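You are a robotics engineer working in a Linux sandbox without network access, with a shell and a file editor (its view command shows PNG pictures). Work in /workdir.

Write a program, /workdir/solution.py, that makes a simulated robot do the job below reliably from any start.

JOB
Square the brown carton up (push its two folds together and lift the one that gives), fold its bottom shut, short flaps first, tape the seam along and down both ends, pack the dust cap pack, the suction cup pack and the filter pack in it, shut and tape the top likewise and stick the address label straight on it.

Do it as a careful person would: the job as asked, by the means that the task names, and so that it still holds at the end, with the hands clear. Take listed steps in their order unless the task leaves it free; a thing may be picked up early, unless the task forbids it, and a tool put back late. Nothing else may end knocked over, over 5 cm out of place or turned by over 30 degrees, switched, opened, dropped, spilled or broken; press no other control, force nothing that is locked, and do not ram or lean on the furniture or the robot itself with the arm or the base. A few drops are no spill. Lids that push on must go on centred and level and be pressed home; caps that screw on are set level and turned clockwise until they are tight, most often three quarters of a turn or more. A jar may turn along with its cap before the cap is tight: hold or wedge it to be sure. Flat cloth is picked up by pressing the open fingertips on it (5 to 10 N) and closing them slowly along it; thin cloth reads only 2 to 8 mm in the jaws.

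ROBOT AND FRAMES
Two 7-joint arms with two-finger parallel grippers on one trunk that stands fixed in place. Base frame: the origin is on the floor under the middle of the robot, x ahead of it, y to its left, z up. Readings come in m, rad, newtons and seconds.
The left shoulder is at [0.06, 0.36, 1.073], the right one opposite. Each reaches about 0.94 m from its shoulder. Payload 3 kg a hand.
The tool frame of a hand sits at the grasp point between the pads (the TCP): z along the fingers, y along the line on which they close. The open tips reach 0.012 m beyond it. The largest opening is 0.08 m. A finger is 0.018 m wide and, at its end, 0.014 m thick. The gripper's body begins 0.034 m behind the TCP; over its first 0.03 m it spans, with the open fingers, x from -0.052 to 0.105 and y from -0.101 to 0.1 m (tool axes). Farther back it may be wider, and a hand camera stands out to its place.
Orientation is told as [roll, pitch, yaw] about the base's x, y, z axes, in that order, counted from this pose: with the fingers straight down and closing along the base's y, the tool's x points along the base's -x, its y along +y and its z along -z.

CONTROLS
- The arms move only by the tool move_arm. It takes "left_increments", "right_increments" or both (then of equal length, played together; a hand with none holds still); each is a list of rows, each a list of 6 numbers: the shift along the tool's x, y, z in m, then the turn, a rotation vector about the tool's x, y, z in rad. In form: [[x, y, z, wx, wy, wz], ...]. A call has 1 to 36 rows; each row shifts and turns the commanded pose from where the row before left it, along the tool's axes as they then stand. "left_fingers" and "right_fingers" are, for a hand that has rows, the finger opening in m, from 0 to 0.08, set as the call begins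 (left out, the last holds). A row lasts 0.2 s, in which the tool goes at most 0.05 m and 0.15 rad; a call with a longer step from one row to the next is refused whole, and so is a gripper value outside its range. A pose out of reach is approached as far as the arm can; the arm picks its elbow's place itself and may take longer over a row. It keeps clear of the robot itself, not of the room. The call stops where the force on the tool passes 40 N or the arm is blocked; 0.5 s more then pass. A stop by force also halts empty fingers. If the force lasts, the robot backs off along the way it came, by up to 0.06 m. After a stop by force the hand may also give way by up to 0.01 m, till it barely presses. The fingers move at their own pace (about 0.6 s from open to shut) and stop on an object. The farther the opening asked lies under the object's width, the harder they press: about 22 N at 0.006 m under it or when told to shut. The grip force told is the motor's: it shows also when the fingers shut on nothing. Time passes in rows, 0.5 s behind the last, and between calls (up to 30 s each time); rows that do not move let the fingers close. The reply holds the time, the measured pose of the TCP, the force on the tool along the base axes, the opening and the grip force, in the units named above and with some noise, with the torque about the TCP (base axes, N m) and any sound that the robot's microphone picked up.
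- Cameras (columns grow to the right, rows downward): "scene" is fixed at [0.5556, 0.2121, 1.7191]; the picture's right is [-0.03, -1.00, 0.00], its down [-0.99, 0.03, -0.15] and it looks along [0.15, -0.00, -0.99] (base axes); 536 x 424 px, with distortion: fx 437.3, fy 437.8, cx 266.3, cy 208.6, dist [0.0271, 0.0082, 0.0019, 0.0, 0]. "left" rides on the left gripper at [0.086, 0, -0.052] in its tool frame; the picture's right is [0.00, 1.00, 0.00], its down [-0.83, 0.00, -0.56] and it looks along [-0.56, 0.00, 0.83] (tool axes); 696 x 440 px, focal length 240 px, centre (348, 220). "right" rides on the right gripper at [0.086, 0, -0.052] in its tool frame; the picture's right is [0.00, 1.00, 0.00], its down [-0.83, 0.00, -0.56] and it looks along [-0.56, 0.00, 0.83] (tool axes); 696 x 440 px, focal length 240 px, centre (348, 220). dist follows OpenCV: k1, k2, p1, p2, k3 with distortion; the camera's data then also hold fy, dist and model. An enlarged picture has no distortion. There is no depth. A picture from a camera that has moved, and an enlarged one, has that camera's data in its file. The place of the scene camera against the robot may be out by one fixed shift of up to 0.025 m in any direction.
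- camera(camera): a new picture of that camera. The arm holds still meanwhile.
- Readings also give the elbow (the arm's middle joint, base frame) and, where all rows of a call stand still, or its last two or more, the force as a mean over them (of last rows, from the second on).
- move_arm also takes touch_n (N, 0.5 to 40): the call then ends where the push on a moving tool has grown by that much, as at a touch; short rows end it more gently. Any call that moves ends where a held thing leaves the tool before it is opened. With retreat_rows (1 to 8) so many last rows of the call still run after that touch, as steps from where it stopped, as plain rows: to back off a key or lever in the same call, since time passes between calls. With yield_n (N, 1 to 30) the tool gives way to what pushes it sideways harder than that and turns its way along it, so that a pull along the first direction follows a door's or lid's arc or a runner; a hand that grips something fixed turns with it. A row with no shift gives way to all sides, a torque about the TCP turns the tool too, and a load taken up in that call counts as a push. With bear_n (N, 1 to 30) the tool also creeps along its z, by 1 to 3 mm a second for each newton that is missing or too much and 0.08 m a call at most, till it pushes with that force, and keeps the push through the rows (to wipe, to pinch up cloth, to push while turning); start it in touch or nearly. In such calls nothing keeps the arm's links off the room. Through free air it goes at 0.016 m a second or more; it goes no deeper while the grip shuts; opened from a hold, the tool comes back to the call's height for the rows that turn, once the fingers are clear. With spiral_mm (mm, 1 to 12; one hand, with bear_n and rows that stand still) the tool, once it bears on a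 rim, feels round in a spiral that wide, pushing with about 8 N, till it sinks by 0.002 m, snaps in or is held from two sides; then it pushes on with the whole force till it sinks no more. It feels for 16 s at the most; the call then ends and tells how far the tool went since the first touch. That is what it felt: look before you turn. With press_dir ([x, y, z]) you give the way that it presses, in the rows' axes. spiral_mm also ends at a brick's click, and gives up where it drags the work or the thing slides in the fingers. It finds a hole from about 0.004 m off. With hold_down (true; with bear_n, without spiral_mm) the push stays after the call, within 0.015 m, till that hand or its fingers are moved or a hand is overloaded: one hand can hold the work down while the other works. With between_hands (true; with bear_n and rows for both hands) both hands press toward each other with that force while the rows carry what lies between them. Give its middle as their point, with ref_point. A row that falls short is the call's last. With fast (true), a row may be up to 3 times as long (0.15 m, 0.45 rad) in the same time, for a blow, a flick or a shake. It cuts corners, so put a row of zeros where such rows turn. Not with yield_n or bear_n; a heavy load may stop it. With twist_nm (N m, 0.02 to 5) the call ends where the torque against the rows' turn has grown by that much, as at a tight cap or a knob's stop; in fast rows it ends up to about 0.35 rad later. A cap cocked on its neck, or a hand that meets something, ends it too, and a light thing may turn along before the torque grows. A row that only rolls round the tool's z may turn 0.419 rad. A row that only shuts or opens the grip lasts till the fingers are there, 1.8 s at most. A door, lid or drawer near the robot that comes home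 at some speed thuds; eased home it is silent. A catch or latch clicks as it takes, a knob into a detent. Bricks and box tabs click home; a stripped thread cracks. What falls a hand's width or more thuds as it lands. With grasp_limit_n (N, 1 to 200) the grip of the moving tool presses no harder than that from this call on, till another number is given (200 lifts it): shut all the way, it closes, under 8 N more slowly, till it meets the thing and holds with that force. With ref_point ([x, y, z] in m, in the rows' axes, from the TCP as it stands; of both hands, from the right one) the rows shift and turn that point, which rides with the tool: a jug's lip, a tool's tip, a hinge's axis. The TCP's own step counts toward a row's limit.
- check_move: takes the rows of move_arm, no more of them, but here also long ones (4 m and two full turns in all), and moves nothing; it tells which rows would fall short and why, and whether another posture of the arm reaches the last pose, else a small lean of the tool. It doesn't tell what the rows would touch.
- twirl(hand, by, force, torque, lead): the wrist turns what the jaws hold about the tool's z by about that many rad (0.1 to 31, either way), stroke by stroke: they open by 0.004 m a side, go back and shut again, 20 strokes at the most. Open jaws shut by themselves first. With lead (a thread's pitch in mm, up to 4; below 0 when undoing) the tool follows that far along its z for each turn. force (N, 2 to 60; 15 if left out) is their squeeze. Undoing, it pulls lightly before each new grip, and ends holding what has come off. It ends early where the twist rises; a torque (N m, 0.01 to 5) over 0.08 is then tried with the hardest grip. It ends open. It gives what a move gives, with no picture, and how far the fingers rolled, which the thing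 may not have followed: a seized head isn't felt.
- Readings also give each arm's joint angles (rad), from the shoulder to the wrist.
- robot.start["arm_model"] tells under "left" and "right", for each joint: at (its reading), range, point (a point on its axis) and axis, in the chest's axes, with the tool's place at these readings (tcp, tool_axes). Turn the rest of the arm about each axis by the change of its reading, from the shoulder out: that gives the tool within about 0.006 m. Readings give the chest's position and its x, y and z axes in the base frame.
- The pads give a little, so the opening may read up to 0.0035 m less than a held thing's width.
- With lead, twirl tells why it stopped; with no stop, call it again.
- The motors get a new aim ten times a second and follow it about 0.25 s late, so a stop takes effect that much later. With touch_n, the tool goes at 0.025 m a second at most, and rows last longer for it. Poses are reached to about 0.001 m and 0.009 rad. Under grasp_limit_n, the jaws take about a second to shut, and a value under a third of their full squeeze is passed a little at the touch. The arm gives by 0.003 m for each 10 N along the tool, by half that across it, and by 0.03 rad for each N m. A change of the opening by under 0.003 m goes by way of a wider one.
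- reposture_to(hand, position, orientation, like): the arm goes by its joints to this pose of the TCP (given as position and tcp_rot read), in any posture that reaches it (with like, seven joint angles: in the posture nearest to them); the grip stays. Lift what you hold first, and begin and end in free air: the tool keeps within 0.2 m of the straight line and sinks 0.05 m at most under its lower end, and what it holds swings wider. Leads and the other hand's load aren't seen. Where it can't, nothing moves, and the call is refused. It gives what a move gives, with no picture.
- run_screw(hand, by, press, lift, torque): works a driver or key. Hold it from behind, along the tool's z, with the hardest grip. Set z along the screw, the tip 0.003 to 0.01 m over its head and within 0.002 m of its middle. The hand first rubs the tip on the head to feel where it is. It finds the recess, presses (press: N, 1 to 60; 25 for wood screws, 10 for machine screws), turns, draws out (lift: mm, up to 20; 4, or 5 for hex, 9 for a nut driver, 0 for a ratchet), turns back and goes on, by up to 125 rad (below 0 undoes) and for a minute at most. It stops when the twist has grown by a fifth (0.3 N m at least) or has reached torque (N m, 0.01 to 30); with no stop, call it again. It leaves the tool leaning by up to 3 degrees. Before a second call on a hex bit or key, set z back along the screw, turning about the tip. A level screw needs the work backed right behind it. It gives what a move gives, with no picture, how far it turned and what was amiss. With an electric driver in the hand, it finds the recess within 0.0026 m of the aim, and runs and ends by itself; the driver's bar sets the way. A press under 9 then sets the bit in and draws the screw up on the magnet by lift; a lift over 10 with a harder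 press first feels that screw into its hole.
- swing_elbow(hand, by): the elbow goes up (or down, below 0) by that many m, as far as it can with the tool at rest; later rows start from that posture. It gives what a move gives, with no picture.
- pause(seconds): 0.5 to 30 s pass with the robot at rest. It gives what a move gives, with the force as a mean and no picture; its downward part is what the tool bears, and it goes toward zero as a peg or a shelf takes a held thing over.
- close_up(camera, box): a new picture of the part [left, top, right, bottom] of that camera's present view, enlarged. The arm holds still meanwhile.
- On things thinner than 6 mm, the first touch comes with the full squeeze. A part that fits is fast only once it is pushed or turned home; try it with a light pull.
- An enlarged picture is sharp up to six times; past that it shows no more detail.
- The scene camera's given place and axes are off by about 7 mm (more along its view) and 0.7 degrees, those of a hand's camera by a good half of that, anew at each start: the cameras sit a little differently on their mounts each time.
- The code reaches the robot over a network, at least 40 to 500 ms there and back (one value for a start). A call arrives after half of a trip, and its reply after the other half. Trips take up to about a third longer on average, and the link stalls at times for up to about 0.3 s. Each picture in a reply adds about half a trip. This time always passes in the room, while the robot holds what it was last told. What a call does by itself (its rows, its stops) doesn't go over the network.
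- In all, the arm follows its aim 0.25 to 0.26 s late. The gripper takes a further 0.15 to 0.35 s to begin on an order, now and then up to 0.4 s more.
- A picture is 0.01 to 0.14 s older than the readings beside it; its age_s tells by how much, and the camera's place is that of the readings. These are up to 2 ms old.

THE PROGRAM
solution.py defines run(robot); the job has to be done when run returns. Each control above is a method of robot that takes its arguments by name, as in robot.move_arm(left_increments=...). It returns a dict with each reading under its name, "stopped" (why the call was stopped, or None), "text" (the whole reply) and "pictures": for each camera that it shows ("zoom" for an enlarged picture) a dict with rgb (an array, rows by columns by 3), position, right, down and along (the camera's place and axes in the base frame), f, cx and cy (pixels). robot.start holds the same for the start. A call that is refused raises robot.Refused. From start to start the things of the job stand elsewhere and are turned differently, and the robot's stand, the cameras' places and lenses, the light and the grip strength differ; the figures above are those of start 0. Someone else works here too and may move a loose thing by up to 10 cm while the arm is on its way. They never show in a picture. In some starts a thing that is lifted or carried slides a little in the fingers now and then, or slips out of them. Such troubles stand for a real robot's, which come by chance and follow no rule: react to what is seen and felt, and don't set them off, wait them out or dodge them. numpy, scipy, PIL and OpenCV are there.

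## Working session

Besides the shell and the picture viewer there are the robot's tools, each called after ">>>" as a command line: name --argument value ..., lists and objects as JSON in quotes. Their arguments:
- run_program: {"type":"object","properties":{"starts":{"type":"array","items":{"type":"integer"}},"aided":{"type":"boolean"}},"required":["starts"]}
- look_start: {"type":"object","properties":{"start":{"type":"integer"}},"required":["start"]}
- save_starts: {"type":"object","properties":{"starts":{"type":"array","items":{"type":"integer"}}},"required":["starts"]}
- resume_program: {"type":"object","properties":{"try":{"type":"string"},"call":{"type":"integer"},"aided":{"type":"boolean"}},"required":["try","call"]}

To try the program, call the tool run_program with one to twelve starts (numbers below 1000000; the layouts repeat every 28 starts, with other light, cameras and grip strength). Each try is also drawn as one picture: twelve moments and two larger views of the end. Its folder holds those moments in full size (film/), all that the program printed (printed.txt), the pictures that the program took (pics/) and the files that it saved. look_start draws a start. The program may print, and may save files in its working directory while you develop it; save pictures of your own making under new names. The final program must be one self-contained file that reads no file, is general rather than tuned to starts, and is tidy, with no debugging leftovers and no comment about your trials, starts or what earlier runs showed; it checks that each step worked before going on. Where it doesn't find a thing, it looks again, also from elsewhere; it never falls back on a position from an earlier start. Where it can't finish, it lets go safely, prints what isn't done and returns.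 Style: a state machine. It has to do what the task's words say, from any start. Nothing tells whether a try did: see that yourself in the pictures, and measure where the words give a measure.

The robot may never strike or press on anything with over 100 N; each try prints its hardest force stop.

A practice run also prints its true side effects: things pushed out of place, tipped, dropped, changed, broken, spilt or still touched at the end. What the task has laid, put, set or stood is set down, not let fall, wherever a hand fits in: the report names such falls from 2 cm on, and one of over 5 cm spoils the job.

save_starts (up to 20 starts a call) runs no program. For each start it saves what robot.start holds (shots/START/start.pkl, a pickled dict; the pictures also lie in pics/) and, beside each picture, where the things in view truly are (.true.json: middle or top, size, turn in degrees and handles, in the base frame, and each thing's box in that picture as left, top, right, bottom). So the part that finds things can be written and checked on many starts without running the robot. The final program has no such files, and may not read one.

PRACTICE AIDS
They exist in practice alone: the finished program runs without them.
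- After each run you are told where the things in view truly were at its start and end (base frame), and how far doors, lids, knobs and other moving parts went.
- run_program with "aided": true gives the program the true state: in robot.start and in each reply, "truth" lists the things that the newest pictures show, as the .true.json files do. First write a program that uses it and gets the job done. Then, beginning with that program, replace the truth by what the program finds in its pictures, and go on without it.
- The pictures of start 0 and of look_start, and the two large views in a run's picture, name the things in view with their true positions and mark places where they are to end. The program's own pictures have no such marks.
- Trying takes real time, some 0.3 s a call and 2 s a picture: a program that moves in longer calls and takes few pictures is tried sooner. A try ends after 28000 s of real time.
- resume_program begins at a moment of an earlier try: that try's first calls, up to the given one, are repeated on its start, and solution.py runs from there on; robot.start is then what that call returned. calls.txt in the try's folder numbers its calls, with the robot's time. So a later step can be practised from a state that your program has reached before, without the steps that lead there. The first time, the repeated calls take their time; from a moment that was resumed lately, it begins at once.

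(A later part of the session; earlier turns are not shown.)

>>> run_program --starts '[152,153,154,155,156,157,158,159,160,161,162,163]' --aided true

```text
start 152: the program ran to its end; ended at 1141 s after 404 calls; force stops 0; side effects: none; picture: runs/105_start152/film.png
truly, at the start (base frame, m): dust cap pack middle [0.766, -0.114, 0.76], turned -112.0 degrees; brown carton inside top [0.678, 0.38, 0.818], turned -90.0 degrees; suction cup pack middle [0.747, 0.069, 0.758], turned 101.0 degrees; filter pack middle [0.646, -0.03, 0.756], turned 41.0 degrees; address label middle [0.855, -0.005, 0.815], turned -90.0 degrees; brown carton back bottom flap middle [0.634, 0.23, 0.751], turned to 0.0 degrees (shut 90.0, open 0.0); brown carton front bottom flap middle [0.634, 0.38, 0.742], turned to 0.0 degrees (shut 90.0, open 0.0); brown carton left bottom flap middle [0.638, 0.415, 0.748], turned to 0.0 degrees (shut 90.0, open 0.0); brown carton back wall middle [0.72, 0.23, 0.751], turned to 178.0 degrees (shut 90.0, open 0.0)
truly, at the end (base frame, m): brown carton middle [0.569, 0.237, 0.864], turned -144.0 degrees; dust cap pack middle [0.766, -0.114, 0.76], turned -112.0 degrees; brown carton inside top [0.614, 0.174, 0.906], turned -144.0 degrees; suction cup pack middle [0.583, -0.133, 0.758], turned 180.0 degrees; filter pack middle [0.583, 0.814, 0.756], turned 90.0 degrees; address label middle [0.855, -0.005, 0.815], turned -90.0 degrees; brown carton front bottom flap middle [0.587, 0.212, 0.935], turned to 52.8 degrees (shut 90.0, open 0.0); brown carton left bottom flap middle [0.676, 0.217, 0.909], turned to 88.3 degrees (shut 90.0, open 0.0); brown carton left wall middle [0.706, 0.24, 0.864], turned to 91.4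 degrees (shut 90.0, open 0.0)
truly, parts that move: brown carton back bottom flap turns from 90 (shut) to 0 (open) degrees: 0 at the start, 0 to 90.3 on the way, 53 at the end; brown carton front bottom flap turns from 90 (shut) to 0 (open) degrees: 0 at the start, 0 to 90.3 on the way, 52.8 at the end; brown carton left bottom flap turns from 90 (shut) to 0 (open) degrees: 0 at the start, 0 to 124.5 on the way, 88.3 at the end; brown carton back wall turns from 90 (shut) to 0 (open) degrees: 178 at the start, 47.2 to 178 on the way, 88.6 at the end; brown carton left wall turns from 90 (shut) to 0 (open) degrees: 2 at the start, 2 to 132.8 on the way, 91.4 at the end; brown carton left top flap turns from 90 (shut) to 0 (open) degrees: 0 at the start, 0 to 1.4 on the way, 0.9 at the end; brown carton front top flap turns from 90 (shut) to 0 (open) degrees: 0 at the start, -0.2 to 7 on the way, 0.3 at the end; brown carton back top flap turns from 90 (shut) to 0 (open) degrees: 0 at the start, -1.1 to 6.3 on the way, 1.7 at the end
; done; 1; calls; 404; ; #42 clear_packs: something is in the way of the fingers; #177 fetch_gun: a pose was out of reach; #209 fetch_gun: a pose was out of reach; #226 right_fallen_gun: something is in the way of the fingers; #239 right_fallen_gun: something is in the way of the fingers; #251 fetch_gun: something is in the way of the fingers; #264 right_fallen_gun: something is in the way of the fingers; #277 right_fallen_gun: something is in the way of the fingers

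start 153: the program ran to its end; ended at 183 s after 88 calls; force stops 0; side effects: none; picture: runs/105_start153/film.png
truly, at the start (base frame, m): dust cap pack middle [0.628, 0.002, 0.76], turned -165.0 degrees; brown carton inside top [0.696, 0.362, 0.818], turned -98.0 degrees; suction cup pack middle [0.733, 0.04, 0.758], turned -101.0 degrees; filter pack middle [0.676, -0.101, 0.756], turned 52.0 degrees; address label middle [0.866, 0.0, 0.815], turned -97.0 degrees; brown carton back bottom flap middle [0.631, 0.22, 0.751], turned to 0.0 degrees (shut 90.0, open 0.0); brown carton front bottom flap middle [0.652, 0.368, 0.742], turned to 0.0 degrees (shut 90.0, open 0.0); brown carton left bottom flap middle [0.661, 0.402, 0.748], turned to 0.0 degrees (shut 90.0, open 0.0); brown carton right bottom flap middle [0.63, 0.184, 0.744], turned to -0.0 degrees (shut 90.0, open 0.0)
truly, at the end (base frame, m): dust cap pack middle [0.583, -0.178, 0.76], turned -180.0 degrees; brown carton inside top [0.596, 0.365, 0.818], turned -92.0 degrees; suction cup pack middle [0.792, -0.012, 0.758], turned -109.0 degrees; filter pack middle [0.583, -0.073, 0.756], turned -1.0 degrees; address label middle [0.866, 0.0, 0.815], turned -97.0 degrees; red tape gun middle [0.728, 0.599, 0.769], turned 0.0 degrees; brown carton left bottom flap middle [0.557, 0.401, 0.748], turned to 0.0 degrees (shut 90.0, open 0.0); brown carton left wall middle [0.639, 0.398, 0.748], turned to 2.0 degrees (shut 90.0, open 0.0); brown carton front bottom flap middle [0.552, 0.366, 0.742], turned to 0.1 degrees (shut 90.0, open 0.0); brown carton left top flap middle [0.722, 0.396, 0.748], turned to 0.0 degrees (shut 90.0, open 0.0)
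truly, parts that move: brown carton back bottom flap turns from 90 (shut) to 0 (open) degrees: 0 at the start, 0 to 0 on the way, 0 at the end; brown carton front bottom flap turns from 90 (shut) to 0 (open) degrees: 0 at the start, 0 to 0.1 on the way, 0.1 at the end; brown carton left bottom flap turns from 90 (shut) to 0 (open) degrees: 0 at the start, 0 to 0 on the way, 0 at the end; brown carton right bottom flap turns from 90 (shut) to 0 (open) degrees: -0 at the start, -0 to -0 on the way, -0 at the end; brown carton left wall turns from 90 (shut) to 0 (open) degrees: 2 at the start, 2 to 2 on the way, 2 at the end; brown carton right wall turns from 90 (shut) to 0 (open) degrees: 2 at the start, 2 to 2 on the way, 2 at the end; brown carton back wall turns from 90 (shut) to 0 (open) degrees: 178 at the start, 178 to 178 on the way, 178 at the end; brown carton left top flap turns from 90 (shut) to 0 (open) degrees: 0 at the start, 0 to 0 on the way, 0 at the end
; done; 0; calls; 88; ; #52 clear_packs: something is in the way of the fingers; #71 clear_packs: the suction cup pack cannot be moved out of the wa; #76 clear_packs: the suction cup pack cannot be moved out of the wa; #80 clear_packs: the suction cup pack cannot be moved out of the wa; #84 clear_packs: the suction cup pack cannot be moved out of the wa

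start 154: the program ran to its end; ended at 691 s after 307 calls; force stops 0; side effects: none; picture: runs/105_start154/film.png
truly, at the start (base frame, m): dust cap pack middle [0.61, -0.114, 0.76], turned 82.0 degrees; brown carton inside top [0.604, 0.367, 0.818], turned -90.0 degrees; suction cup pack middle [0.69, 0.046, 0.758], turned -116.0 degrees; filter pack middle [0.74, -0.109, 0.756], turned -84.0 degrees; address label middle [0.881, -0.023, 0.815], turned -114.0 degrees; brown carton left bottom flap middle [0.564, 0.402, 0.748], turned to 0.0 degrees (shut 90.0, open 0.0); brown carton front bottom flap middle [0.56, 0.367, 0.742], turned to 0.0 degrees (shut 90.0, open 0.0); brown carton left wall middle [0.646, 0.402, 0.748], turned to 2.0 degrees (shut 90.0, open 0.0); brown carton back bottom flap middle [0.56, 0.217, 0.751], turned to 0.0 degrees (shut 90.0, open 0.0); brown carton left top flap middle [0.729, 0.402, 0.748], turned to 0.0 degrees (shut 90.0, open 0.0); brown carton back wall middle [0.646, 0.217, 0.751], turned to 178.0 degrees (shut 90.0, open 0.0); brown carton right bottom flap middle [0.564, 0.182, 0.744], turned to -0.0 degrees (shut 90.0, open 0.0); brown carton front top flap middle [0.733, 0.367, 0.742], turned to 0.0 degrees (shut 90.0, open 0.0); brown carton right wall middle [0.646, 0.182, 0.744], turned to 2.0 degrees (shut 90.0, open 0.0); brown carton back top flap middle [0.733, 0.217, 0.751], turned to 0.0 degrees (shut 90.0, open 0.0); brown carton right top flap middle [0.729, 0.182, 0.744], turned to -0.0 degrees (shut 90.0, open 0.0)
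truly, at the end (base frame, m): brown carton middle [0.585, 0.257, 0.864], turned -148.0 degrees; dust cap pack middle [0.61, -0.114, 0.76], turned 82.0 degrees; brown carton inside top [0.626, 0.192, 0.906], turned -148.0 degrees; suction cup pack middle [0.579, 0.849, 0.758], turned -180.0 degrees; filter pack middle [0.74, -0.109, 0.756], turned -84.0 degrees; address label middle [0.881, -0.023, 0.815], turned -114.0 degrees; brown carton front bottom flap middle [0.602, 0.231, 0.935], turned to 53.0 degrees (shut 90.0, open 0.0); red tape gun middle [0.743, 0.668, 0.769], turned -26.0 degrees; brown carton left bottom flap middle [0.686, 0.231, 0.909], turned to 88.6 degrees (shut 90.0, open 0.0); brown carton left wall middle [0.719, 0.25, 0.864], turned to 88.0 degrees (shut 90.0, open 0.0)
truly, parts that move: brown carton left bottom flap turns from 90 (shut) to 0 (open) degrees: 0 at the start, 0 to 122.4 on the way, 88.6 at the end; brown carton front bottom flap turns from 90 (shut) to 0 (open) degrees: 0 at the start, 0 to 90.3 on the way, 53 at the end; brown carton left wall turns from 90 (shut) to 0 (open) degrees: 2 at the start, 2 to 130.2 on the way, 88 at the end; brown carton back bottom flap turns from 90 (shut) to 0 (open) degrees: 0 at the start, -0.4 to 90.3 on the way, 53 at the end; brown carton left top flap turns from 90 (shut) to 0 (open) degrees: 0 at the start, 0 to 0 on the way, 0 at the end; brown carton back wall turns from 90 (shut) to 0 (open) degrees: 178 at the start, 49.8 to 178 on the way, 92 at the end; brown carton right bottom flap turns from 90 (shut) to 0 (open) degrees: -0 at the start, -0 to 121.4 on the way, 88.6 at the end; brown carton front top flap turns from 90 (shut) to 0 (open) degrees: 0 at the start, 0 to 6.4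 on the way, 0.5 at the end
; done; 1; calls; 307; ; #31 clear_packs: something is in the way of the fingers; #164 fetch_gun: a pose was out of reach; #196 fetch_gun: a pose was out of reach; #228 fetch_gun: a pose was out of reach; #260 fetch_gun: a pose was out of reach; #292 fetch_gun: a pose was out of reach

start 155: the program ran to its end; ended at 772 s after 330 calls; force stops 0; side effects: none; picture: runs/105_start155/film.png
truly, at the start (base frame, m): dust cap pack middle [0.624, 0.045, 0.76], turned 63.0 degrees; brown carton inside top [0.678, 0.38, 0.818], turned -90.0 degrees; suction cup pack middle [0.772, 0.07, 0.758], turned -77.0 degrees; filter pack middle [0.597, -0.084, 0.756], turned 128.0 degrees; address label middle [0.855, -0.005, 0.815], turned -90.0 degrees; brown carton left bottom flap middle [0.638, 0.415, 0.748], turned to 0.0 degrees (shut 90.0, open 0.0); brown carton front bottom flap middle [0.634, 0.38, 0.742], turned to 0.0 degrees (shut 90.0, open 0.0); brown carton left wall middle [0.72, 0.415, 0.748], turned to 2.0 degrees (shut 90.0, open 0.0); brown carton back bottom flap middle [0.634, 0.23, 0.751], turned to 0.0 degrees (shut 90.0, open 0.0); brown carton right bottom flap middle [0.638, 0.195, 0.744], turned to -0.0 degrees (shut 90.0, open 0.0); brown carton back wall middle [0.72, 0.23, 0.751], turned to 178.0 degrees (shut 90.0, open 0.0); brown carton left top flap middle [0.802, 0.415, 0.748], turned to 0.0 degrees (shut 90.0, open 0.0); brown carton front top flap middle [0.806, 0.38, 0.742], turned to 0.0 degrees (shut 90.0, open 0.0); brown carton right wall middle [0.72, 0.195, 0.744], turned to 2.0 degrees (shut 90.0, open 0.0); red tape gun middle [0.734, 0.622, 0.769], turned -10.0 degrees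; brown carton back top flap middle [0.806, 0.23, 0.751], turned to 0.0 degrees (shut 90.0, open 0.0)
truly, at the end (base frame, m): brown carton middle [0.587, 0.255, 0.864], turned -147.0 degrees; dust cap pack middle [0.581, 0.93, 0.76], turned -1.0 degrees; brown carton inside top [0.629, 0.191, 0.906], turned -147.0 degrees; suction cup pack middle [0.58, 0.809, 0.758], turned -90.0 degrees; filter pack middle [0.584, -0.075, 0.756], turned -179.0 degrees; address label middle [0.855, -0.005, 0.815], turned -90.0 degrees; red tape gun middle [0.733, 0.62, 0.769], turned -11.0 degrees; brown carton left wall middle [0.723, 0.253, 0.864], turned to 90.4 degrees (shut 90.0, open 0.0); brown carton left bottom flap middle [0.692, 0.231, 0.91], turned to 87.5 degrees (shut 90.0, open 0.0); brown carton front bottom flap middle [0.604, 0.23, 0.935], turned to 52.9 degrees (shut 90.0, open 0.0); brown carton left top flap middle [0.723, 0.253, 0.782], turned to 0.0 degrees (shut 90.0, open 0.0); brown carton front top flap middle [0.587, 0.255, 0.778], turned to 0.3 degrees (shut 90.0, open 0.0)
truly, parts that move: brown carton left bottom flap turns from 90 (shut) to 0 (open) degrees: 0 at the start, 0 to 115.8 on the way, 87.5 at the end; brown carton front bottom flap turns from 90 (shut) to 0 (open) degrees: 0 at the start, 0 to 90.3 on the way, 52.9 at the end; brown carton left wall turns from 90 (shut) to 0 (open) degrees: 2 at the start, 2 to 130.2 on the way, 90.4 at the end; brown carton back bottom flap turns from 90 (shut) to 0 (open) degrees: 0 at the start, 0 to 90.3 on the way, 52.7 at the end; brown carton right bottom flap turns from 90 (shut) to 0 (open) degrees: -0 at the start, -0 to 125.2 on the way, 87.5 at the end; brown carton back wall turns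 from 90 (shut) to 0 (open) degrees: 178 at the start, 49.8 to 178 on the way, 89.6 at the end; brown carton left top flap turns from 90 (shut) to 0 (open) degrees: 0 at the start, 0 to 0 on the way, 0 at the end; brown carton front top flap turns from 90 (shut) to 0 (open) degrees: 0 at the start, -0.3 to 6.3 on the way, 0.3 at the end
; done; 1; calls; 330; ; #174 fetch_gun: a pose was out of reach; #219 fetch_gun: a pose was out of reach; #251 fetch_gun: a pose was out of reach; #283 fetch_gun: a pose was out of reach; #306 fetch_gun: stopped in row 36 (left hand): the held thing left

start 156: the program ran to its end; ended at 685 s after 284 calls; force stops 0; side effects: none; picture: runs/105_start156/film.png
truly, at the start (base frame, m): dust cap pack middle [0.708, -0.02, 0.76], turned -30.0 degrees; brown carton inside top [0.742, 0.341, 0.818], turned -128.0 degrees; suction cup pack middle [0.85, -0.11, 0.758], turned 35.0 degrees; filter pack middle [0.634, -0.13, 0.756], turned 29.0 degrees; address label middle [0.851, 0.021, 0.815], turned -89.0 degrees; brown carton back bottom flap middle [0.615, 0.249, 0.751], turned to 0.0 degrees (shut 90.0, open 0.0); brown carton front bottom flap middle [0.707, 0.368, 0.742], turned to 0.0 degrees (shut 90.0, open 0.0); brown carton left bottom flap middle [0.732, 0.393, 0.748], turned to 0.0 degrees (shut 90.0, open 0.0); brown carton back wall middle [0.684, 0.196, 0.751], turned to 178.0 degrees (shut 90.0, open 0.0); brown carton right wall middle [0.662, 0.168, 0.744], turned to 2.0 degrees (shut 90.0, open 0.0); brown carton left wall middle [0.797, 0.343, 0.748], turned to 2.0 degrees (shut 90.0, open 0.0); brown carton back top flap middle [0.752, 0.144, 0.751], turned to 0.0 degrees (shut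 90.0, open 0.0); brown carton right top flap middle [0.728, 0.118, 0.744], turned to -0.0 degrees (shut 90.0, open 0.0); brown carton front top flap middle [0.844, 0.262, 0.742], turned to 0.0 degrees (shut 90.0, open 0.0); brown carton left top flap middle [0.862, 0.292, 0.748], turned to 0.0 degrees (shut 90.0, open 0.0)
truly, at the end (base frame, m): dust cap pack middle [0.576, 0.812, 0.76], turned -90.0 degrees; suction cup pack middle [0.85, -0.11, 0.758], turned 35.0 degrees; filter pack middle [0.634, -0.13, 0.756], turned 29.0 degrees; address label middle [0.851, 0.021, 0.815], turned -89.0 degrees; brown carton front bottom flap middle [0.603, 0.231, 0.936], turned to 52.1 degrees (shut 90.0, open 0.0); red tape gun middle [0.755, 0.662, 0.769], turned -26.0 degrees; brown carton left bottom flap middle [0.69, 0.234, 0.91], turned to 87.1 degrees (shut 90.0, open 0.0)
truly, parts that move: brown carton back bottom flap turns from 90 (shut) to 0 (open) degrees: 0 at the start, 0 to 90.3 on the way, 53.1 at the end; brown carton front bottom flap turns from 90 (shut) to 0 (open) degrees: 0 at the start, 0 to 90.3 on the way, 52.1 at the end; brown carton left bottom flap turns from 90 (shut) to 0 (open) degrees: 0 at the start, 0 to 119.5 on the way, 87.1 at the end; brown carton back wall turns from 90 (shut) to 0 (open) degrees: 178 at the start, 49.1 to 178 on the way, 90.1 at the end; brown carton right wall turns from 90 (shut) to 0 (open) degrees: 2 at the start, 2 to 130.9 on the way, 89.9 at the end; brown carton left wall turns from 90 (shut) to 0 (open) degrees: 2 at the start, 2 to 130.9 on the way, 89.9 at the end; brown carton back top flap turns from 90 (shut) to 0 (open) degrees: 0 at the start, -1.7 to 5.6 on the way, 1.3 at the end; brown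 carton right top flap turns from 90 (shut) to 0 (open) degrees: -0 at the start, -0 to 0.1 on the way, 0.1 at the end
; done; 1; calls; 284; ; #152 fetch_gun: a pose was out of reach; #184 fetch_gun: a pose was out of reach; #216 fetch_gun: a pose was out of reach; #238 fetch_gun: stopped in row 10 (left hand): the held thing left; #269 fetch_gun: a pose was out of reach

start 157: the program ran to its end; ended at 733 s after 321 calls; force stops 0; side effects: none; picture: runs/105_start157/film.png
truly, at the start (base frame, m): dust cap pack middle [0.608, -0.052, 0.76], turned -105.0 degrees; brown carton inside top [0.584, 0.424, 0.818], turned -84.0 degrees; suction cup pack middle [0.682, 0.111, 0.758], turned 93.0 degrees; filter pack middle [0.699, -0.192, 0.756], turned 141.0 degrees; address label middle [0.851, -0.009, 0.815], turned -65.0 degrees; brown carton left bottom flap middle [0.54, 0.454, 0.748], turned to 0.0 degrees (shut 90.0, open 0.0); brown carton front bottom flap middle [0.54, 0.419, 0.742], turned to 0.0 degrees (shut 90.0, open 0.0); brown carton back bottom flap middle [0.557, 0.27, 0.751], turned to 0.0 degrees (shut 90.0, open 0.0); brown carton right bottom flap middle [0.565, 0.236, 0.744], turned to -0.0 degrees (shut 90.0, open 0.0); brown carton left wall middle [0.622, 0.463, 0.748], turned to 2.0 degrees (shut 90.0, open 0.0); brown carton back wall middle [0.643, 0.28, 0.751], turned to 178.0 degrees (shut 90.0, open 0.0); brown carton right wall middle [0.647, 0.244, 0.744], turned to 2.0 degrees (shut 90.0, open 0.0); brown carton left top flap middle [0.704, 0.473, 0.748], turned to 0.0 degrees (shut 90.0, open 0.0); label feeder middle [0.875, 0.002, 0.777], turned -65.0 degrees; brown carton front top flap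 middle [0.712, 0.438, 0.742], turned to 0.0 degrees (shut 90.0, open 0.0); brown carton back top flap middle [0.728, 0.289, 0.751], turned to 0.0 degrees (shut 90.0, open 0.0)
truly, at the end (base frame, m): dust cap pack middle [0.58, -0.075, 0.76], turned 180.0 degrees; brown carton inside top [0.638, 0.197, 0.906], turned -147.0 degrees; suction cup pack middle [0.584, -0.165, 0.758], turned 180.0 degrees; filter pack middle [0.699, -0.192, 0.756], turned 141.0 degrees; address label middle [0.851, -0.009, 0.815], turned -65.0 degrees; brown carton front bottom flap middle [0.613, 0.236, 0.935], turned to 52.9 degrees (shut 90.0, open 0.0); red tape gun middle [0.723, 0.639, 0.769], turned -1.0 degrees; brown carton left bottom flap middle [0.697, 0.238, 0.909], turned to 88.6 degrees (shut 90.0, open 0.0)
truly, parts that move: brown carton left bottom flap turns from 90 (shut) to 0 (open) degrees: 0 at the start, 0 to 113.4 on the way, 88.6 at the end; brown carton front bottom flap turns from 90 (shut) to 0 (open) degrees: 0 at the start, 0 to 90.3 on the way, 52.9 at the end; brown carton back bottom flap turns from 90 (shut) to 0 (open) degrees: 0 at the start, 0 to 90.3 on the way, 53 at the end; brown carton right bottom flap turns from 90 (shut) to 0 (open) degrees: -0 at the start, -0 to 125.7 on the way, 88.6 at the end; brown carton left wall turns from 90 (shut) to 0 (open) degrees: 2 at the start, 2 to 131.8 on the way, 87.9 at the end; brown carton back wall turns from 90 (shut) to 0 (open) degrees: 178 at the start, 48.2 to 178 on the way, 92.1 at the end; brown carton right wall turns from 90 (shut) to 0 (open) degrees: 2 at the start, 2 to 131.8 on the way, 87.9 at the end; brown carton left top flap turns from 90 (shut) to 0 (open) degrees: 0 at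 the start, 0 to 0 on the way, 0 at the end
; done; 1; calls; 321; ; #178 fetch_gun: a pose was out of reach; #210 fetch_gun: a pose was out of reach; #233 fetch_gun: stopped in row 1 (left hand): the held thing left ; #274 fetch_gun: a pose was out of reach; #306 fetch_gun: a pose was out of reach

start 158: the program ran to its end; ended at 866 s after 364 calls; force stops 1, the hardest at 42 N; side effects: none; picture: runs/105_start158/film.png
truly, at the start (base frame, m): dust cap pack middle [0.575, 0.001, 0.76], turned 90.0 degrees; brown carton inside top [0.678, 0.38, 0.818], turned -90.0 degrees; suction cup pack middle [0.767, 0.038, 0.758], turned 76.0 degrees; filter pack middle [0.789, -0.132, 0.756], turned -27.0 degrees; address label middle [0.855, -0.005, 0.815], turned -90.0 degrees; brown carton back bottom flap middle [0.634, 0.23, 0.751], turned to 0.0 degrees (shut 90.0, open 0.0); brown carton front bottom flap middle [0.634, 0.38, 0.742], turned to 0.0 degrees (shut 90.0, open 0.0); brown carton left bottom flap middle [0.638, 0.415, 0.748], turned to 0.0 degrees (shut 90.0, open 0.0); brown carton right bottom flap middle [0.638, 0.195, 0.744], turned to -0.0 degrees (shut 90.0, open 0.0); brown carton back wall middle [0.72, 0.23, 0.751], turned to 178.0 degrees (shut 90.0, open 0.0); brown carton left wall middle [0.72, 0.415, 0.748], turned to 2.0 degrees (shut 90.0, open 0.0); brown carton right wall middle [0.72, 0.195, 0.744], turned to 2.0 degrees (shut 90.0, open 0.0)
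truly, at the end (base frame, m): brown carton middle [0.583, 0.253, 0.864], turned -146.0 degrees; dust cap pack middle [0.577, -0.076, 0.76], turned -179.0 degrees; brown carton inside top [0.626, 0.19, 0.906], turned -146.0 degrees; suction cup pack middle [0.576, -0.165, 0.758], turned 0.0 degrees; filter pack middle [0.789, -0.132, 0.756], turned -27.0 degrees; address label middle [0.855, -0.005, 0.815], turned -90.0 degrees; red tape gun middle [0.732, 0.622, 0.769], turned -11.0 degrees; brown carton front bottom flap middle [0.6, 0.228, 0.935], turned to 52.9 degrees (shut 90.0, open 0.0); brown carton left bottom flap middle [0.685, 0.23, 0.91], turned to 88.1 degrees (shut 90.0, open 0.0)
truly, parts that move: brown carton back bottom flap turns from 90 (shut) to 0 (open) degrees: 0 at the start, 0 to 90.3 on the way, 53 at the end; brown carton front bottom flap turns from 90 (shut) to 0 (open) degrees: 0 at the start, -1.2 to 90.3 on the way, 52.9 at the end; brown carton left bottom flap turns from 90 (shut) to 0 (open) degrees: 0 at the start, 0 to 127.3 on the way, 88.1 at the end; brown carton right bottom flap turns from 90 (shut) to 0 (open) degrees: -0 at the start, -0 to 130.6 on the way, 88.1 at the end; brown carton back wall turns from 90 (shut) to 0 (open) degrees: 178 at the start, 45.4 to 178 on the way, 91.3 at the end; brown carton left wall turns from 90 (shut) to 0 (open) degrees: 2 at the start, 2 to 134.6 on the way, 88.7 at the end; brown carton right wall turns from 90 (shut) to 0 (open) degrees: 2 at the start, 2 to 134.6 on the way, 88.7 at the end; brown carton left top flap turns from 90 (shut) to 0 (open) degrees: 0 at the start, 0 to 0 on the way, 0 at the end
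; done; 1; calls; 364; ; #150 fold_left: stopped in row 12 (left hand): the force on the to; #221 fetch_gun: a pose was out of reach; #253 fetch_gun: a pose was out of reach; #285 fetch_gun: a pose was out of reach; #317 fetch_gun: a pose was out of reach; #349 fetch_gun: a pose was out of reach

start 159: the program ran to its end; ended at 942 s after 361 calls; force stops 0; side effects: none; picture: runs/105_start159/film.png
truly, at the start (base frame, m): dust cap pack middle [0.658, -0.007, 0.76], turned -98.0 degrees; brown carton inside top [0.703, 0.338, 0.818], turned -100.0 degrees; suction cup pack middle [0.623, -0.124, 0.758], turned -103.0 degrees; filter pack middle [0.76, -0.028, 0.756], turned -103.0 degrees; address label middle [0.885, -0.027, 0.815], turned -97.0 degrees; brown carton front bottom flap middle [0.66, 0.346, 0.742], turned to 0.0 degrees (shut 90.0, open 0.0); brown carton right bottom flap middle [0.631, 0.163, 0.744], turned to -0.0 degrees (shut 90.0, open 0.0); brown carton back bottom flap middle [0.634, 0.198, 0.751], turned to 0.0 degrees (shut 90.0, open 0.0); brown carton left bottom flap middle [0.67, 0.38, 0.748], turned to 0.0 degrees (shut 90.0, open 0.0); brown carton right wall middle [0.712, 0.148, 0.744], turned to 2.0 degrees (shut 90.0, open 0.0); brown carton back wall middle [0.719, 0.183, 0.751], turned to 178.0 degrees (shut 90.0, open 0.0); brown carton left wall middle [0.751, 0.365, 0.748], turned to 2.0 degrees (shut 90.0, open 0.0)
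truly, at the end (base frame, m): brown carton middle [0.573, 0.245, 0.864], turned -144.0 degrees; dust cap pack middle [0.579, 0.85, 0.76], turned 0.0 degrees; brown carton inside top [0.618, 0.183, 0.906], turned -144.0 degrees; suction cup pack middle [0.623, -0.124, 0.758], turned -103.0 degrees; filter pack middle [0.717, -0.179, 0.756], turned 180.0 degrees; address label middle [0.885, -0.027, 0.815], turned -97.0 degrees; red tape gun middle [0.743, 0.648, 0.769], turned -21.0 degrees; brown carton front bottom flap middle [0.59, 0.22, 0.935], turned to 52.9 degrees (shut 90.0, open 0.0); brown carton left bottom flap middle [0.676, 0.226, 0.91], turned to 87.8 degrees (shut 90.0, open 0.0); brown carton left wall middle [0.707, 0.248, 0.864], turned to 89.1 degrees (shut 90.0, open 0.0)
truly, parts that move: brown carton front bottom flap turns from 90 (shut) to 0 (open) degrees: 0 at the start, 0 to 90.3 on the way, 52.9 at the end; brown carton right bottom flap turns from 90 (shut) to 0 (open) degrees: -0 at the start, -0 to 113 on the way, 87.8 at the end; brown carton back bottom flap turns from 90 (shut) to 0 (open) degrees: 0 at the start, 0 to 90.3 on the way, 52.6 at the end; brown carton left bottom flap turns from 90 (shut) to 0 (open) degrees: 0 at the start, 0 to 126.3 on the way, 87.8 at the end; brown carton right wall turns from 90 (shut) to 0 (open) degrees: 2 at the start, 2 to 130.4 on the way, 89.1 at the end; brown carton back wall turns from 90 (shut) to 0 (open) degrees: 178 at the start, 49.6 to 178 on the way, 90.9 at the end; brown carton left wall turns from 90 (shut) to 0 (open) degrees: 2 at the start, 2 to 130.4 on the way, 89.1 at the end; brown carton back top flap turns from 90 (shut) to 0 (open) degrees: 0 at the start, -1.5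 to 5.9 on the way, 1.6 at the end
; done; 1; calls; 361; ; #195 fetch_gun: a pose was out of reach; #227 fetch_gun: a pose was out of reach; #273 fetch_gun: stopped in row 24 (left hand): the held thing left; #314 fetch_gun: a pose was out of reach; #346 fetch_gun: a pose was out of reach

start 160: the program ran to its end; ended at 741 s after 317 calls; force stops 0; side effects: none; picture: runs/105_start160/film.png
truly, at the start (base frame, m): dust cap pack middle [0.563, 0.02, 0.76], turned -89.0 degrees; brown carton inside top [0.715, 0.388, 0.818], turned -103.0 degrees; suction cup pack middle [0.667, -0.102, 0.758], turned 172.0 degrees; filter pack middle [0.668, -0.005, 0.756], turned 79.0 degrees; address label middle [0.841, -0.066, 0.815], turned -100.0 degrees; brown carton front bottom flap middle [0.671, 0.398, 0.742], turned to 0.0 degrees (shut 90.0, open 0.0); brown carton left bottom flap middle [0.683, 0.431, 0.748], turned to 0.0 degrees (shut 90.0, open 0.0); brown carton back bottom flap middle [0.638, 0.251, 0.751], turned to 0.0 degrees (shut 90.0, open 0.0); brown carton right bottom flap middle [0.635, 0.216, 0.744], turned to -0.0 degrees (shut 90.0, open 0.0); brown carton left wall middle [0.763, 0.413, 0.748], turned to 2.0 degrees (shut 90.0, open 0.0); brown carton back wall middle [0.723, 0.232, 0.751], turned to 178.0 degrees (shut 90.0, open 0.0); red tape gun middle [0.723, 0.615, 0.769], turned -2.0 degrees; brown carton right wall middle [0.715, 0.198, 0.744], turned to 2.0 degrees (shut 90.0, open 0.0); brown carton left top flap middle [0.844, 0.395, 0.748], turned to 0.0 degrees (shut 90.0, open 0.0); brown carton front top flap middle [0.84, 0.36, 0.742], turned to 0.0 degrees (shut 90.0, open 0.0)
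truly, at the end (base frame, m): brown carton middle [0.579, 0.252, 0.864], turned -146.0 degrees; dust cap pack middle [0.581, -0.18, 0.76], turned 0.0 degrees; brown carton inside top [0.622, 0.189, 0.906], turned -146.0 degrees; suction cup pack middle [0.667, -0.102, 0.758], turned 172.0 degrees; filter pack middle [0.578, 0.81, 0.756], turned 90.0 degrees; address label middle [0.841, -0.066, 0.815], turned -100.0 degrees; red tape gun middle [0.721, 0.614, 0.769], turned -2.0 degrees; brown carton front bottom flap middle [0.596, 0.227, 0.935], turned to 52.7 degrees (shut 90.0, open 0.0); brown carton left bottom flap middle [0.681, 0.23, 0.909], turned to 88.3 degrees (shut 90.0, open 0.0); brown carton left wall middle [0.713, 0.251, 0.864], turned to 88.4 degrees (shut 90.0, open 0.0)
truly, parts that move: brown carton front bottom flap turns from 90 (shut) to 0 (open) degrees: 0 at the start, 0 to 90.3 on the way, 52.7 at the end; brown carton left bottom flap turns from 90 (shut) to 0 (open) degrees: 0 at the start, 0 to 121 on the way, 88.3 at the end; brown carton back bottom flap turns from 90 (shut) to 0 (open) degrees: 0 at the start, 0 to 90.3 on the way, 52.8 at the end; brown carton right bottom flap turns from 90 (shut) to 0 (open) degrees: -0 at the start, -0 to 115.4 on the way, 88.3 at the end; brown carton left wall turns from 90 (shut) to 0 (open) degrees: 2 at the start, 2 to 133.4 on the way, 88.4 at the end; brown carton back wall turns from 90 (shut) to 0 (open) degrees: 178 at the start, 46.6 to 178 on the way, 91.6 at the end; brown carton right wall turns from 90 (shut) to 0 (open) degrees: 2 at the start, 2 to 133.4 on the way, 88.4 at the end; brown carton left top flap turns from 90 (shut) to 0 (open) degrees: 0 at the start, 0 to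 0 on the way, 0 at the end
; done; 1; calls; 317; ; #174 fetch_gun: a pose was out of reach; #206 fetch_gun: a pose was out of reach; #238 fetch_gun: a pose was out of reach; #270 fetch_gun: a pose was out of reach; #302 fetch_gun: a pose was out of reach

start 161: the program ran to its end; ended at 731 s after 326 calls; force stops 0; side effects: none; picture: runs/105_start161/film.png
truly, at the start (base frame, m): dust cap pack middle [0.724, -0.059, 0.76], turned 5.0 degrees; brown carton inside top [0.684, 0.416, 0.818], turned -102.0 degrees; suction cup pack middle [0.74, 0.038, 0.758], turned -111.0 degrees; filter pack middle [0.652, -0.18, 0.756], turned 15.0 degrees; address label middle [0.878, -0.017, 0.815], turned -74.0 degrees; brown carton left bottom flap middle [0.652, 0.459, 0.748], turned to 0.0 degrees (shut 90.0, open 0.0); brown carton front bottom flap middle [0.641, 0.425, 0.742], turned to 0.0 degrees (shut 90.0, open 0.0); brown carton back bottom flap middle [0.609, 0.279, 0.751], turned to 0.0 degrees (shut 90.0, open 0.0); brown carton right bottom flap middle [0.605, 0.244, 0.744], turned to -0.0 degrees (shut 90.0, open 0.0); brown carton left wall middle [0.733, 0.441, 0.748], turned to 2.0 degrees (shut 90.0, open 0.0); label feeder middle [0.903, -0.009, 0.777], turned -74.0 degrees; brown carton right wall middle [0.686, 0.226, 0.744], turned to 2.0 degrees (shut 90.0, open 0.0); brown carton back wall middle [0.693, 0.26, 0.751], turned to 178.0 degrees (shut 90.0, open 0.0); brown carton right top flap middle [0.767, 0.209, 0.744], turned to -0.0 degrees (shut 90.0, open 0.0); brown carton back top flap middle [0.778, 0.242, 0.751], turned to 0.0 degrees (shut 90.0, open 0.0); brown carton left top flap middle [0.813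, 0.424, 0.748], turned to 0.0 degrees (shut 90.0, open 0.0)
truly, at the end (base frame, m): brown carton middle [0.577, 0.244, 0.864], turned -145.0 degrees; dust cap pack middle [0.579, -0.074, 0.76], turned 0.0 degrees; suction cup pack middle [0.58, 0.772, 0.758], turned 180.0 degrees; filter pack middle [0.652, -0.18, 0.756], turned 15.0 degrees; address label middle [0.878, -0.017, 0.815], turned -74.0 degrees; brown carton front bottom flap middle [0.595, 0.219, 0.935], turned to 52.8 degrees (shut 90.0, open 0.0); red tape gun middle [0.791, 0.632, 0.769], turned 1.0 degrees; brown carton left bottom flap middle [0.681, 0.223, 0.91], turned to 87.7 degrees (shut 90.0, open 0.0); brown carton left wall middle [0.712, 0.244, 0.864], turned to 89.2 degrees (shut 90.0, open 0.0)
truly, parts that move: brown carton left bottom flap turns from 90 (shut) to 0 (open) degrees: 0 at the start, 0 to 128.4 on the way, 87.7 at the end; brown carton front bottom flap turns from 90 (shut) to 0 (open) degrees: 0 at the start, 0 to 90.3 on the way, 52.8 at the end; brown carton back bottom flap turns from 90 (shut) to 0 (open) degrees: 0 at the start, 0 to 90.3 on the way, 52.7 at the end; brown carton right bottom flap turns from 90 (shut) to 0 (open) degrees: -0 at the start, -0 to 114.5 on the way, 87.7 at the end; brown carton left wall turns from 90 (shut) to 0 (open) degrees: 2 at the start, 2 to 131.1 on the way, 89.2 at the end; brown carton right wall turns from 90 (shut) to 0 (open) degrees: 2 at the start, 2 to 131.1 on the way, 89.2 at the end; brown carton back wall turns from 90 (shut) to 0 (open) degrees: 178 at the start, 48.9 to 178 on the way, 90.8 at the end; brown carton right top flap turns from 90 (shut) to 0 (open) degrees: -0 at the start, -0 to 0.2 on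 the way, 0.2 at the end
; done; 1; calls; 326; ; #183 fetch_gun: a pose was out of reach; #215 fetch_gun: a pose was out of reach; #247 fetch_gun: a pose was out of reach; #279 fetch_gun: a pose was out of reach; #311 fetch_gun: a pose was out of reach

start 162: the program ran to its end; ended at 784 s after 331 calls; force stops 0; side effects: none; picture: runs/105_start162/film.png
truly, at the start (base frame, m): dust cap pack middle [0.687, 0.014, 0.76], turned 7.0 degrees; brown carton inside top [0.674, 0.36, 0.818], turned -79.0 degrees; suction cup pack middle [0.856, -0.144, 0.758], turned 124.0 degrees; filter pack middle [0.723, -0.097, 0.756], turned 99.0 degrees; address label middle [0.843, -0.011, 0.815], turned -70.0 degrees; brown carton left bottom flap middle [0.628, 0.387, 0.748], turned to 0.0 degrees (shut 90.0, open 0.0); brown carton front bottom flap middle [0.631, 0.352, 0.742], turned to 0.0 degrees (shut 90.0, open 0.0); label feeder middle [0.868, -0.002, 0.777], turned -70.0 degrees; brown carton left wall middle [0.709, 0.403, 0.748], turned to 2.0 degrees (shut 90.0, open 0.0); brown carton right bottom flap middle [0.671, 0.171, 0.744], turned to -0.0 degrees (shut 90.0, open 0.0); brown carton back bottom flap middle [0.66, 0.205, 0.751], turned to 0.0 degrees (shut 90.0, open 0.0); brown carton right wall middle [0.752, 0.187, 0.744], turned to 2.0 degrees (shut 90.0, open 0.0); brown carton back wall middle [0.745, 0.222, 0.751], turned to 178.0 degrees (shut 90.0, open 0.0); brown carton left top flap middle [0.789, 0.419, 0.748], turned to 0.0 degrees (shut 90.0, open 0.0); brown carton front top flap middle [0.8, 0.386, 0.742], turned to 0.0 degrees (shut 90.0, open 0.0); brown carton back top flap middle [0.83, 0.239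, 0.751], turned to 0.0 degrees (shut 90.0, open 0.0)
truly, at the end (base frame, m): brown carton middle [0.588, 0.258, 0.864], turned -146.0 degrees; dust cap pack middle [0.582, -0.071, 0.76], turned 0.0 degrees; brown carton inside top [0.63, 0.194, 0.906], turned -146.0 degrees; suction cup pack middle [0.856, -0.144, 0.758], turned 124.0 degrees; filter pack middle [0.723, -0.097, 0.756], turned 99.0 degrees; address label middle [0.843, -0.011, 0.815], turned -70.0 degrees; brown carton front bottom flap middle [0.604, 0.233, 0.936], turned to 52.1 degrees (shut 90.0, open 0.0); brown carton left bottom flap middle [0.691, 0.235, 0.91], turned to 87.3 degrees (shut 90.0, open 0.0); red tape gun middle [0.788, 0.619, 0.769], turned -1.0 degrees; brown carton left wall middle [0.723, 0.256, 0.864], turned to 89.7 degrees (shut 90.0, open 0.0)
truly, parts that move: brown carton left bottom flap turns from 90 (shut) to 0 (open) degrees: 0 at the start, 0 to 118.1 on the way, 87.3 at the end; brown carton front bottom flap turns from 90 (shut) to 0 (open) degrees: 0 at the start, 0 to 90.3 on the way, 52.1 at the end; brown carton left wall turns from 90 (shut) to 0 (open) degrees: 2 at the start, 2 to 134.7 on the way, 89.7 at the end; brown carton right bottom flap turns from 90 (shut) to 0 (open) degrees: -0 at the start, -0 to 122.1 on the way, 87.4 at the end; brown carton back bottom flap turns from 90 (shut) to 0 (open) degrees: 0 at the start, 0 to 90.3 on the way, 53.7 at the end; brown carton right wall turns from 90 (shut) to 0 (open) degrees: 2 at the start, 2 to 91 on the way, 89.7 at the end; brown carton back wall turns from 90 (shut) to 0 (open) degrees: 178 at the start, 45.3 to 178 on the way, 90.3 at the end; brown carton left top flap turns from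 90 (shut) to 0 (open) degrees: 0 at the start, 0 to 0 on the way, 0 at the end
; done; 1; calls; 331; ; #53 clear_packs: stopped in row 5 (left hand): the held thing left ; #179 fetch_gun: stopped in row 30 (left hand): the held thing left; #220 fetch_gun: a pose was out of reach; #252 fetch_gun: a pose was out of reach; #284 fetch_gun: a pose was out of reach; #316 fetch_gun: a pose was out of reach

start 163: the program ran to its end; ended at 693 s after 295 calls; force stops 0; side effects: none; picture: runs/105_start163/film.png
truly, at the start (base frame, m): dust cap pack middle [0.655, -0.074, 0.76], turned 82.0 degrees; brown carton inside top [0.622, 0.31, 0.818], turned -94.0 degrees; suction cup pack middle [0.864, -0.116, 0.758], turned -101.0 degrees; filter pack middle [0.785, -0.115, 0.756], turned 81.0 degrees; address label middle [0.818, 0.03, 0.815], turned -105.0 degrees; brown carton left bottom flap middle [0.584, 0.348, 0.748], turned to 0.0 degrees (shut 90.0, open 0.0); brown carton front bottom flap middle [0.578, 0.313, 0.742], turned to 0.0 degrees (shut 90.0, open 0.0); brown carton back bottom flap middle [0.569, 0.164, 0.751], turned to 0.0 degrees (shut 90.0, open 0.0); brown carton left wall middle [0.666, 0.343, 0.748], turned to 2.0 degrees (shut 90.0, open 0.0); brown carton right bottom flap middle [0.57, 0.128, 0.744], turned to -0.0 degrees (shut 90.0, open 0.0); brown carton back wall middle [0.655, 0.158, 0.751], turned to 178.0 degrees (shut 90.0, open 0.0); brown carton right wall middle [0.653, 0.123, 0.744], turned to 2.0 degrees (shut 90.0, open 0.0); brown carton left top flap middle [0.748, 0.338, 0.748], turned to 0.0 degrees (shut 90.0, open 0.0); label feeder middle [0.843, 0.023, 0.777], turned -105.0 degrees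; brown carton front top flap middle [0.75, 0.303, 0.742], turned to 0.0 degrees (shut 90.0, open 0.0); brown carton back top flap middle [0.741, 0.153, 0.751], turned to 0.0 degrees (shut 90.0, open 0.0)
truly, at the end (base frame, m): brown carton middle [0.563, 0.241, 0.864], turned -145.0 degrees; dust cap pack middle [0.578, -0.074, 0.76], turned -180.0 degrees; brown carton inside top [0.607, 0.178, 0.906], turned -145.0 degrees; suction cup pack middle [0.864, -0.116, 0.758], turned -101.0 degrees; filter pack middle [0.785, -0.115, 0.756], turned 81.0 degrees; address label middle [0.818, 0.03, 0.815], turned -105.0 degrees; red tape gun middle [0.743, 0.645, 0.769], turned -19.0 degrees; brown carton front bottom flap middle [0.581, 0.216, 0.935], turned to 53.0 degrees (shut 90.0, open 0.0); brown carton left bottom flap middle [0.667, 0.22, 0.91], turned to 87.7 degrees (shut 90.0, open 0.0); brown carton left wall middle [0.698, 0.242, 0.864], turned to 89.2 degrees (shut 90.0, open 0.0)
truly, parts that move: brown carton left bottom flap turns from 90 (shut) to 0 (open) degrees: 0 at the start, 0 to 134.1 on the way, 87.7 at the end; brown carton front bottom flap turns from 90 (shut) to 0 (open) degrees: 0 at the start, 0 to 90.3 on the way, 53 at the end; brown carton back bottom flap turns from 90 (shut) to 0 (open) degrees: 0 at the start, 0 to 90.3 on the way, 52.7 at the end; brown carton left wall turns from 90 (shut) to 0 (open) degrees: 2 at the start, 2 to 132.7 on the way, 89.2 at the end; brown carton right bottom flap turns from 90 (shut) to 0 (open) degrees: -0 at the start, -0 to 110.6 on the way, 87.7 at the end; brown carton back wall turns from 90 (shut) to 0 (open) degrees: 178 at the start, 47.3 to 178 on the way, 90.8 at the end; brown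 carton right wall turns from 90 (shut) to 0 (open) degrees: 2 at the start, 2 to 132.7 on the way, 89.2 at the end; brown carton left top flap turns from 90 (shut) to 0 (open) degrees: 0 at the start, 0 to 0 on the way, 0 at the end
; done; 1; calls; 295; ; #152 fetch_gun: a pose was out of reach; #184 fetch_gun: a pose was out of reach; #216 fetch_gun: a pose was out of reach; #248 fetch_gun: a pose was out of reach; #280 fetch_gun: a pose was out of reach
```

```bash
cd /workdir; cat /tmp/p.sh; /tmp/p.sh 105 160 160 176 260; sed -n '1,3p' runs/105_start160/joints.txt; grep -E "^#?1(6[0-9]|7[0-5])" runs/105_start160/joints.txt
```

```text
#!/bin/bash
# run start from to width
awk -v a=$3 -v b=$4 '{n=substr($1,2)+0} /^#/ && n>=a && n<=b || /^(FIT|==|TROUBLE)/ && m>=a && m<=b; /^#/{m=n}' /workdir/runs/$1_start$2/log.txt | sed -e 's/>_play//; s/^\(#[0-9]* \)[a-z_<>]*>\([a-z_]*>[a-z_]*\)/\1\2/' | cut -c1-${5:-190}
#160 track>look camera R(55 -7 65) F(-1.1 -1.8 12.6) g49.5
FIT #160 gun_in  1 [0.723 0.615] -2.1 [0.65] cpu 0.2 guess [-0.  1.  0.] roll 0 tilt 0 err [-0.3  0.3 -0.1]
#161 fetch_gun>grip_gun L(283 302 -45) F(-0.3 -0.1 0.0) g41.4 R(55 -7 65) F(-0.4 -1.4 12.9) g49.5
#162 fetch_gun>grip_gun touch=8 L(283 300 -90) F(0.6 -0.4 -0.4) g41.4 R(55 -7 65) F(-1.8 -0.6 13.1) g49.6
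#163 grip_gun>grip L(283 300 -90) F(-0.0 0.1 0.1) g21.9 R(55 -7 64) F(-2.1 -1.1 13.1) g49.6
#164 fetch_gun>raise_gun L(399 157 -64) F(0.3 -0.6 0.4) g21.9 T0.24 R(55 -7 65) F(-2.7 -0.8 13.4) g49.6
#165 fetch_gun>raise_gun L(223 282 159) F(-0.3 0.4 -0.1) g21.9 T-0.04 R(55 -7 65) F(-2.2 -0.8 13.7) g49.6
#166 fetch_gun>raise_gun L(228 329 -42) F(0.2 -0.1 0.1) g21.9 T-0.26 R(55 -7 65) F(-1.1 -1.4 12.8) g49.6 REACH (row 19: joint 2, 7 at its end (1 is at the shoulder); short by 0.003 m and 0.07 rad)
#167 fetch_gun>raise_gun L(228 329 -41) F(0.3 0.8 -0.5) g21.9 T-0.28 R(55 -7 65) F(-1.7 -1.6 13.4) g49.6 REACH (row 1: joint 2, 7 at its end (1 is at the shoulder); short by 0.003 m and 0.07 rad)
#168 fetch_gun>raise_gun L(228 329 -40) F(-0.1 0.4 0.5) g21.9 T-0.28 R(55 -7 65) F(-1.0 -0.4 12.1) g49.6 REACH (row 1: joint 2, 7 at its end (1 is at the shoulder); short by 0.003 m and 0.07 rad)
#169 raise_gun>raise_elbow swing_elbow L(228 329 -40) F(0.2 0.3 -0.3) g21.9 T-0.27 R(55 -7 65) F(-0.9 -1.7 12.4) g49.6
#170 raise_gun>raise_elbow swing_elbow L(228 329 -40) F(-0.1 0.2 0.9) g21.9 T-0.27 R(55 -7 65) F(0.1 -0.4 12.6) g49.6 {bbf=90 fbf=90 ftf=5 lbf=90 lw=88 rbf=90}
#171 raise_gun>raise_elbow swing_elbow L(228 329 -40) F(0.2 -0.7 0.3) g21.9 T-0.27 R(56 -7 65) F(0.1 -0.9 12.5) g49.6
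#172 raise_gun>raise_elbow swing_elbow L(228 329 -40) F(0.2 0.3 -0.4) g21.9 T-0.29 R(56 -7 65) F(-0.3 -1.9 12.7) g49.6
#173 fetch_gun>raise_gun L(228 329 -39) F(-0.3 0.2 -0.1) g21.9 T-0.25 R(56 -7 65) F(-0.0 -1.5 12.8) g49.6 REACH (row 1: joint 2, 7 at its end (1 is at the shoulder); short by 0.003 m and 0.07 rad)
#174 fetch_gun>raise_gun L(227 330 -37) F(0.1 -0.3 0.0) g21.9 T-0.26 R(56 -7 65) F(-0.4 -0.9 12.1) g49.6 REACH (row 1: joint 2, 7 at its end (1 is at the shoulder); short by 0.003 m and 0.07 rad)
TROUBLE #174 fetch_gun a pose was out of reach
#175 recover>let_go pause L(228 330 -37) F(-0.1 0.0 0.2) g21.9 T-0.27 R(56 -7 65) F(-0.1 -1.5 13.1) g49.7
#176 recover>let_go L(227 329 161) F(0.1 0.4 -0.7) g21.9 T-0.25 R(56 -7 65) F(-0.4 -0.8 12.6) g49.7
#1 overview>travel>come l -0.2 0.0 0.0 2.04 0.0 1.1 -0.2 1.39 r 0.58 0.36 0.06 1.56 -0.02 1.23 0.64 1.34
#2 survey>overview l -0.2 0.0 0.0 2.04 0.0 1.1 -0.2 1.39 r 0.58 0.36 0.06 1.56 -0.02 1.23 0.64 1.34
#3 survey>overview l -0.2 0.0 0.0 2.04 0.0 1.1 -0.2 1.39 r 0.58 0.36 0.06 1.56 -0.02 1.23 0.64 1.34
#160 find_gun>track>look l -0.56 0.66 0.29 1.49 -0.27 1.23 -0.25 1.27 r 0.41 0.99 0.42 1.17 0.59 0.72 -1.52 1.18
#161 fetch_gun>grip_gun l -0.55 0.81 0.25 1.51 -0.29 1.05 -0.22 1.23 r 0.41 0.99 0.42 1.17 0.59 0.72 -1.52 1.18
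#162 fetch_gun>grip_gun l -0.52 0.9 0.22 1.48 -0.31 1.0 -0.2 1.21 r 0.41 0.99 0.42 1.17 0.59 0.72 -1.52 1.18
#163 fetch_gun>grip_gun>grip l -0.52 0.9 0.22 1.48 -0.31 0.99 -0.2 1.21 r 0.41 0.99 0.42 1.17 0.59 0.72 -1.52 1.18
#164 fetch_gun>raise_gun l -0.15 0.75 -0.05 1.66 -0.74 0.98 0.34 1.25 r 0.41 0.99 0.42 1.17 0.59 0.72 -1.52 1.18
#165 fetch_gun>raise_gun l -1.42 1.46 1.28 1.43 -0.32 0.99 -2.1 1.09 r 0.41 0.99 0.42 1.17 0.59 0.72 -1.52 1.18
#166 fetch_gun>raise_gun l -1.32 1.72 1.45 1.2 -0.13 1.04 -3.64 1.02 r 0.4 0.99 0.42 1.17 0.59 0.72 -1.52 1.18
#167 fetch_gun>raise_gun l -1.33 1.72 1.45 1.22 -0.13 1.04 -3.65 1.02 r 0.41 0.99 0.42 1.17 0.59 0.72 -1.52 1.18
#168 fetch_gun>raise_gun l -1.33 1.71 1.45 1.22 -0.13 1.04 -3.65 1.02 r 0.4 0.99 0.42 1.17 0.59 0.72 -1.52 1.18
#169 fetch_gun>raise_gun>raise_elbow l -1.33 1.71 1.45 1.22 -0.13 1.04 -3.65 1.02 r 0.4 0.99 0.42 1.17 0.59 0.72 -1.52 1.18
#170 fetch_gun>raise_gun>raise_elbow l -1.33 1.71 1.45 1.22 -0.13 1.04 -3.65 1.02 r 0.41 0.99 0.42 1.17 0.59 0.72 -1.52 1.18
#171 fetch_gun>raise_gun>raise_elbow l -1.33 1.71 1.45 1.22 -0.13 1.04 -3.65 1.02 r 0.56 0.96 0.17 1.14 0.85 0.8 -1.61 1.19
#172 fetch_gun>raise_gun>raise_elbow l -1.33 1.71 1.45 1.22 -0.13 1.04 -3.65 1.02 r 0.56 0.96 0.17 1.14 0.85 0.8 -1.61 1.19
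#173 fetch_gun>raise_gun l -1.33 1.71 1.45 1.23 -0.14 1.03 -3.65 1.02 r 0.56 0.96 0.17 1.14 0.85 0.8 -1.61 1.19
#174 fetch_gun>raise_gun l -1.34 1.7 1.45 1.25 -0.14 1.03 -3.65 1.02 r 0.56 0.96 0.17 1.14 0.85 0.8 -1.61 1.19
#175 recover>let_go l -1.34 1.7 1.45 1.24 -0.14 1.03 -3.65 1.02 r 0.56 0.96 0.17 1.14 0.85 0.8 -1.61 1.19
```

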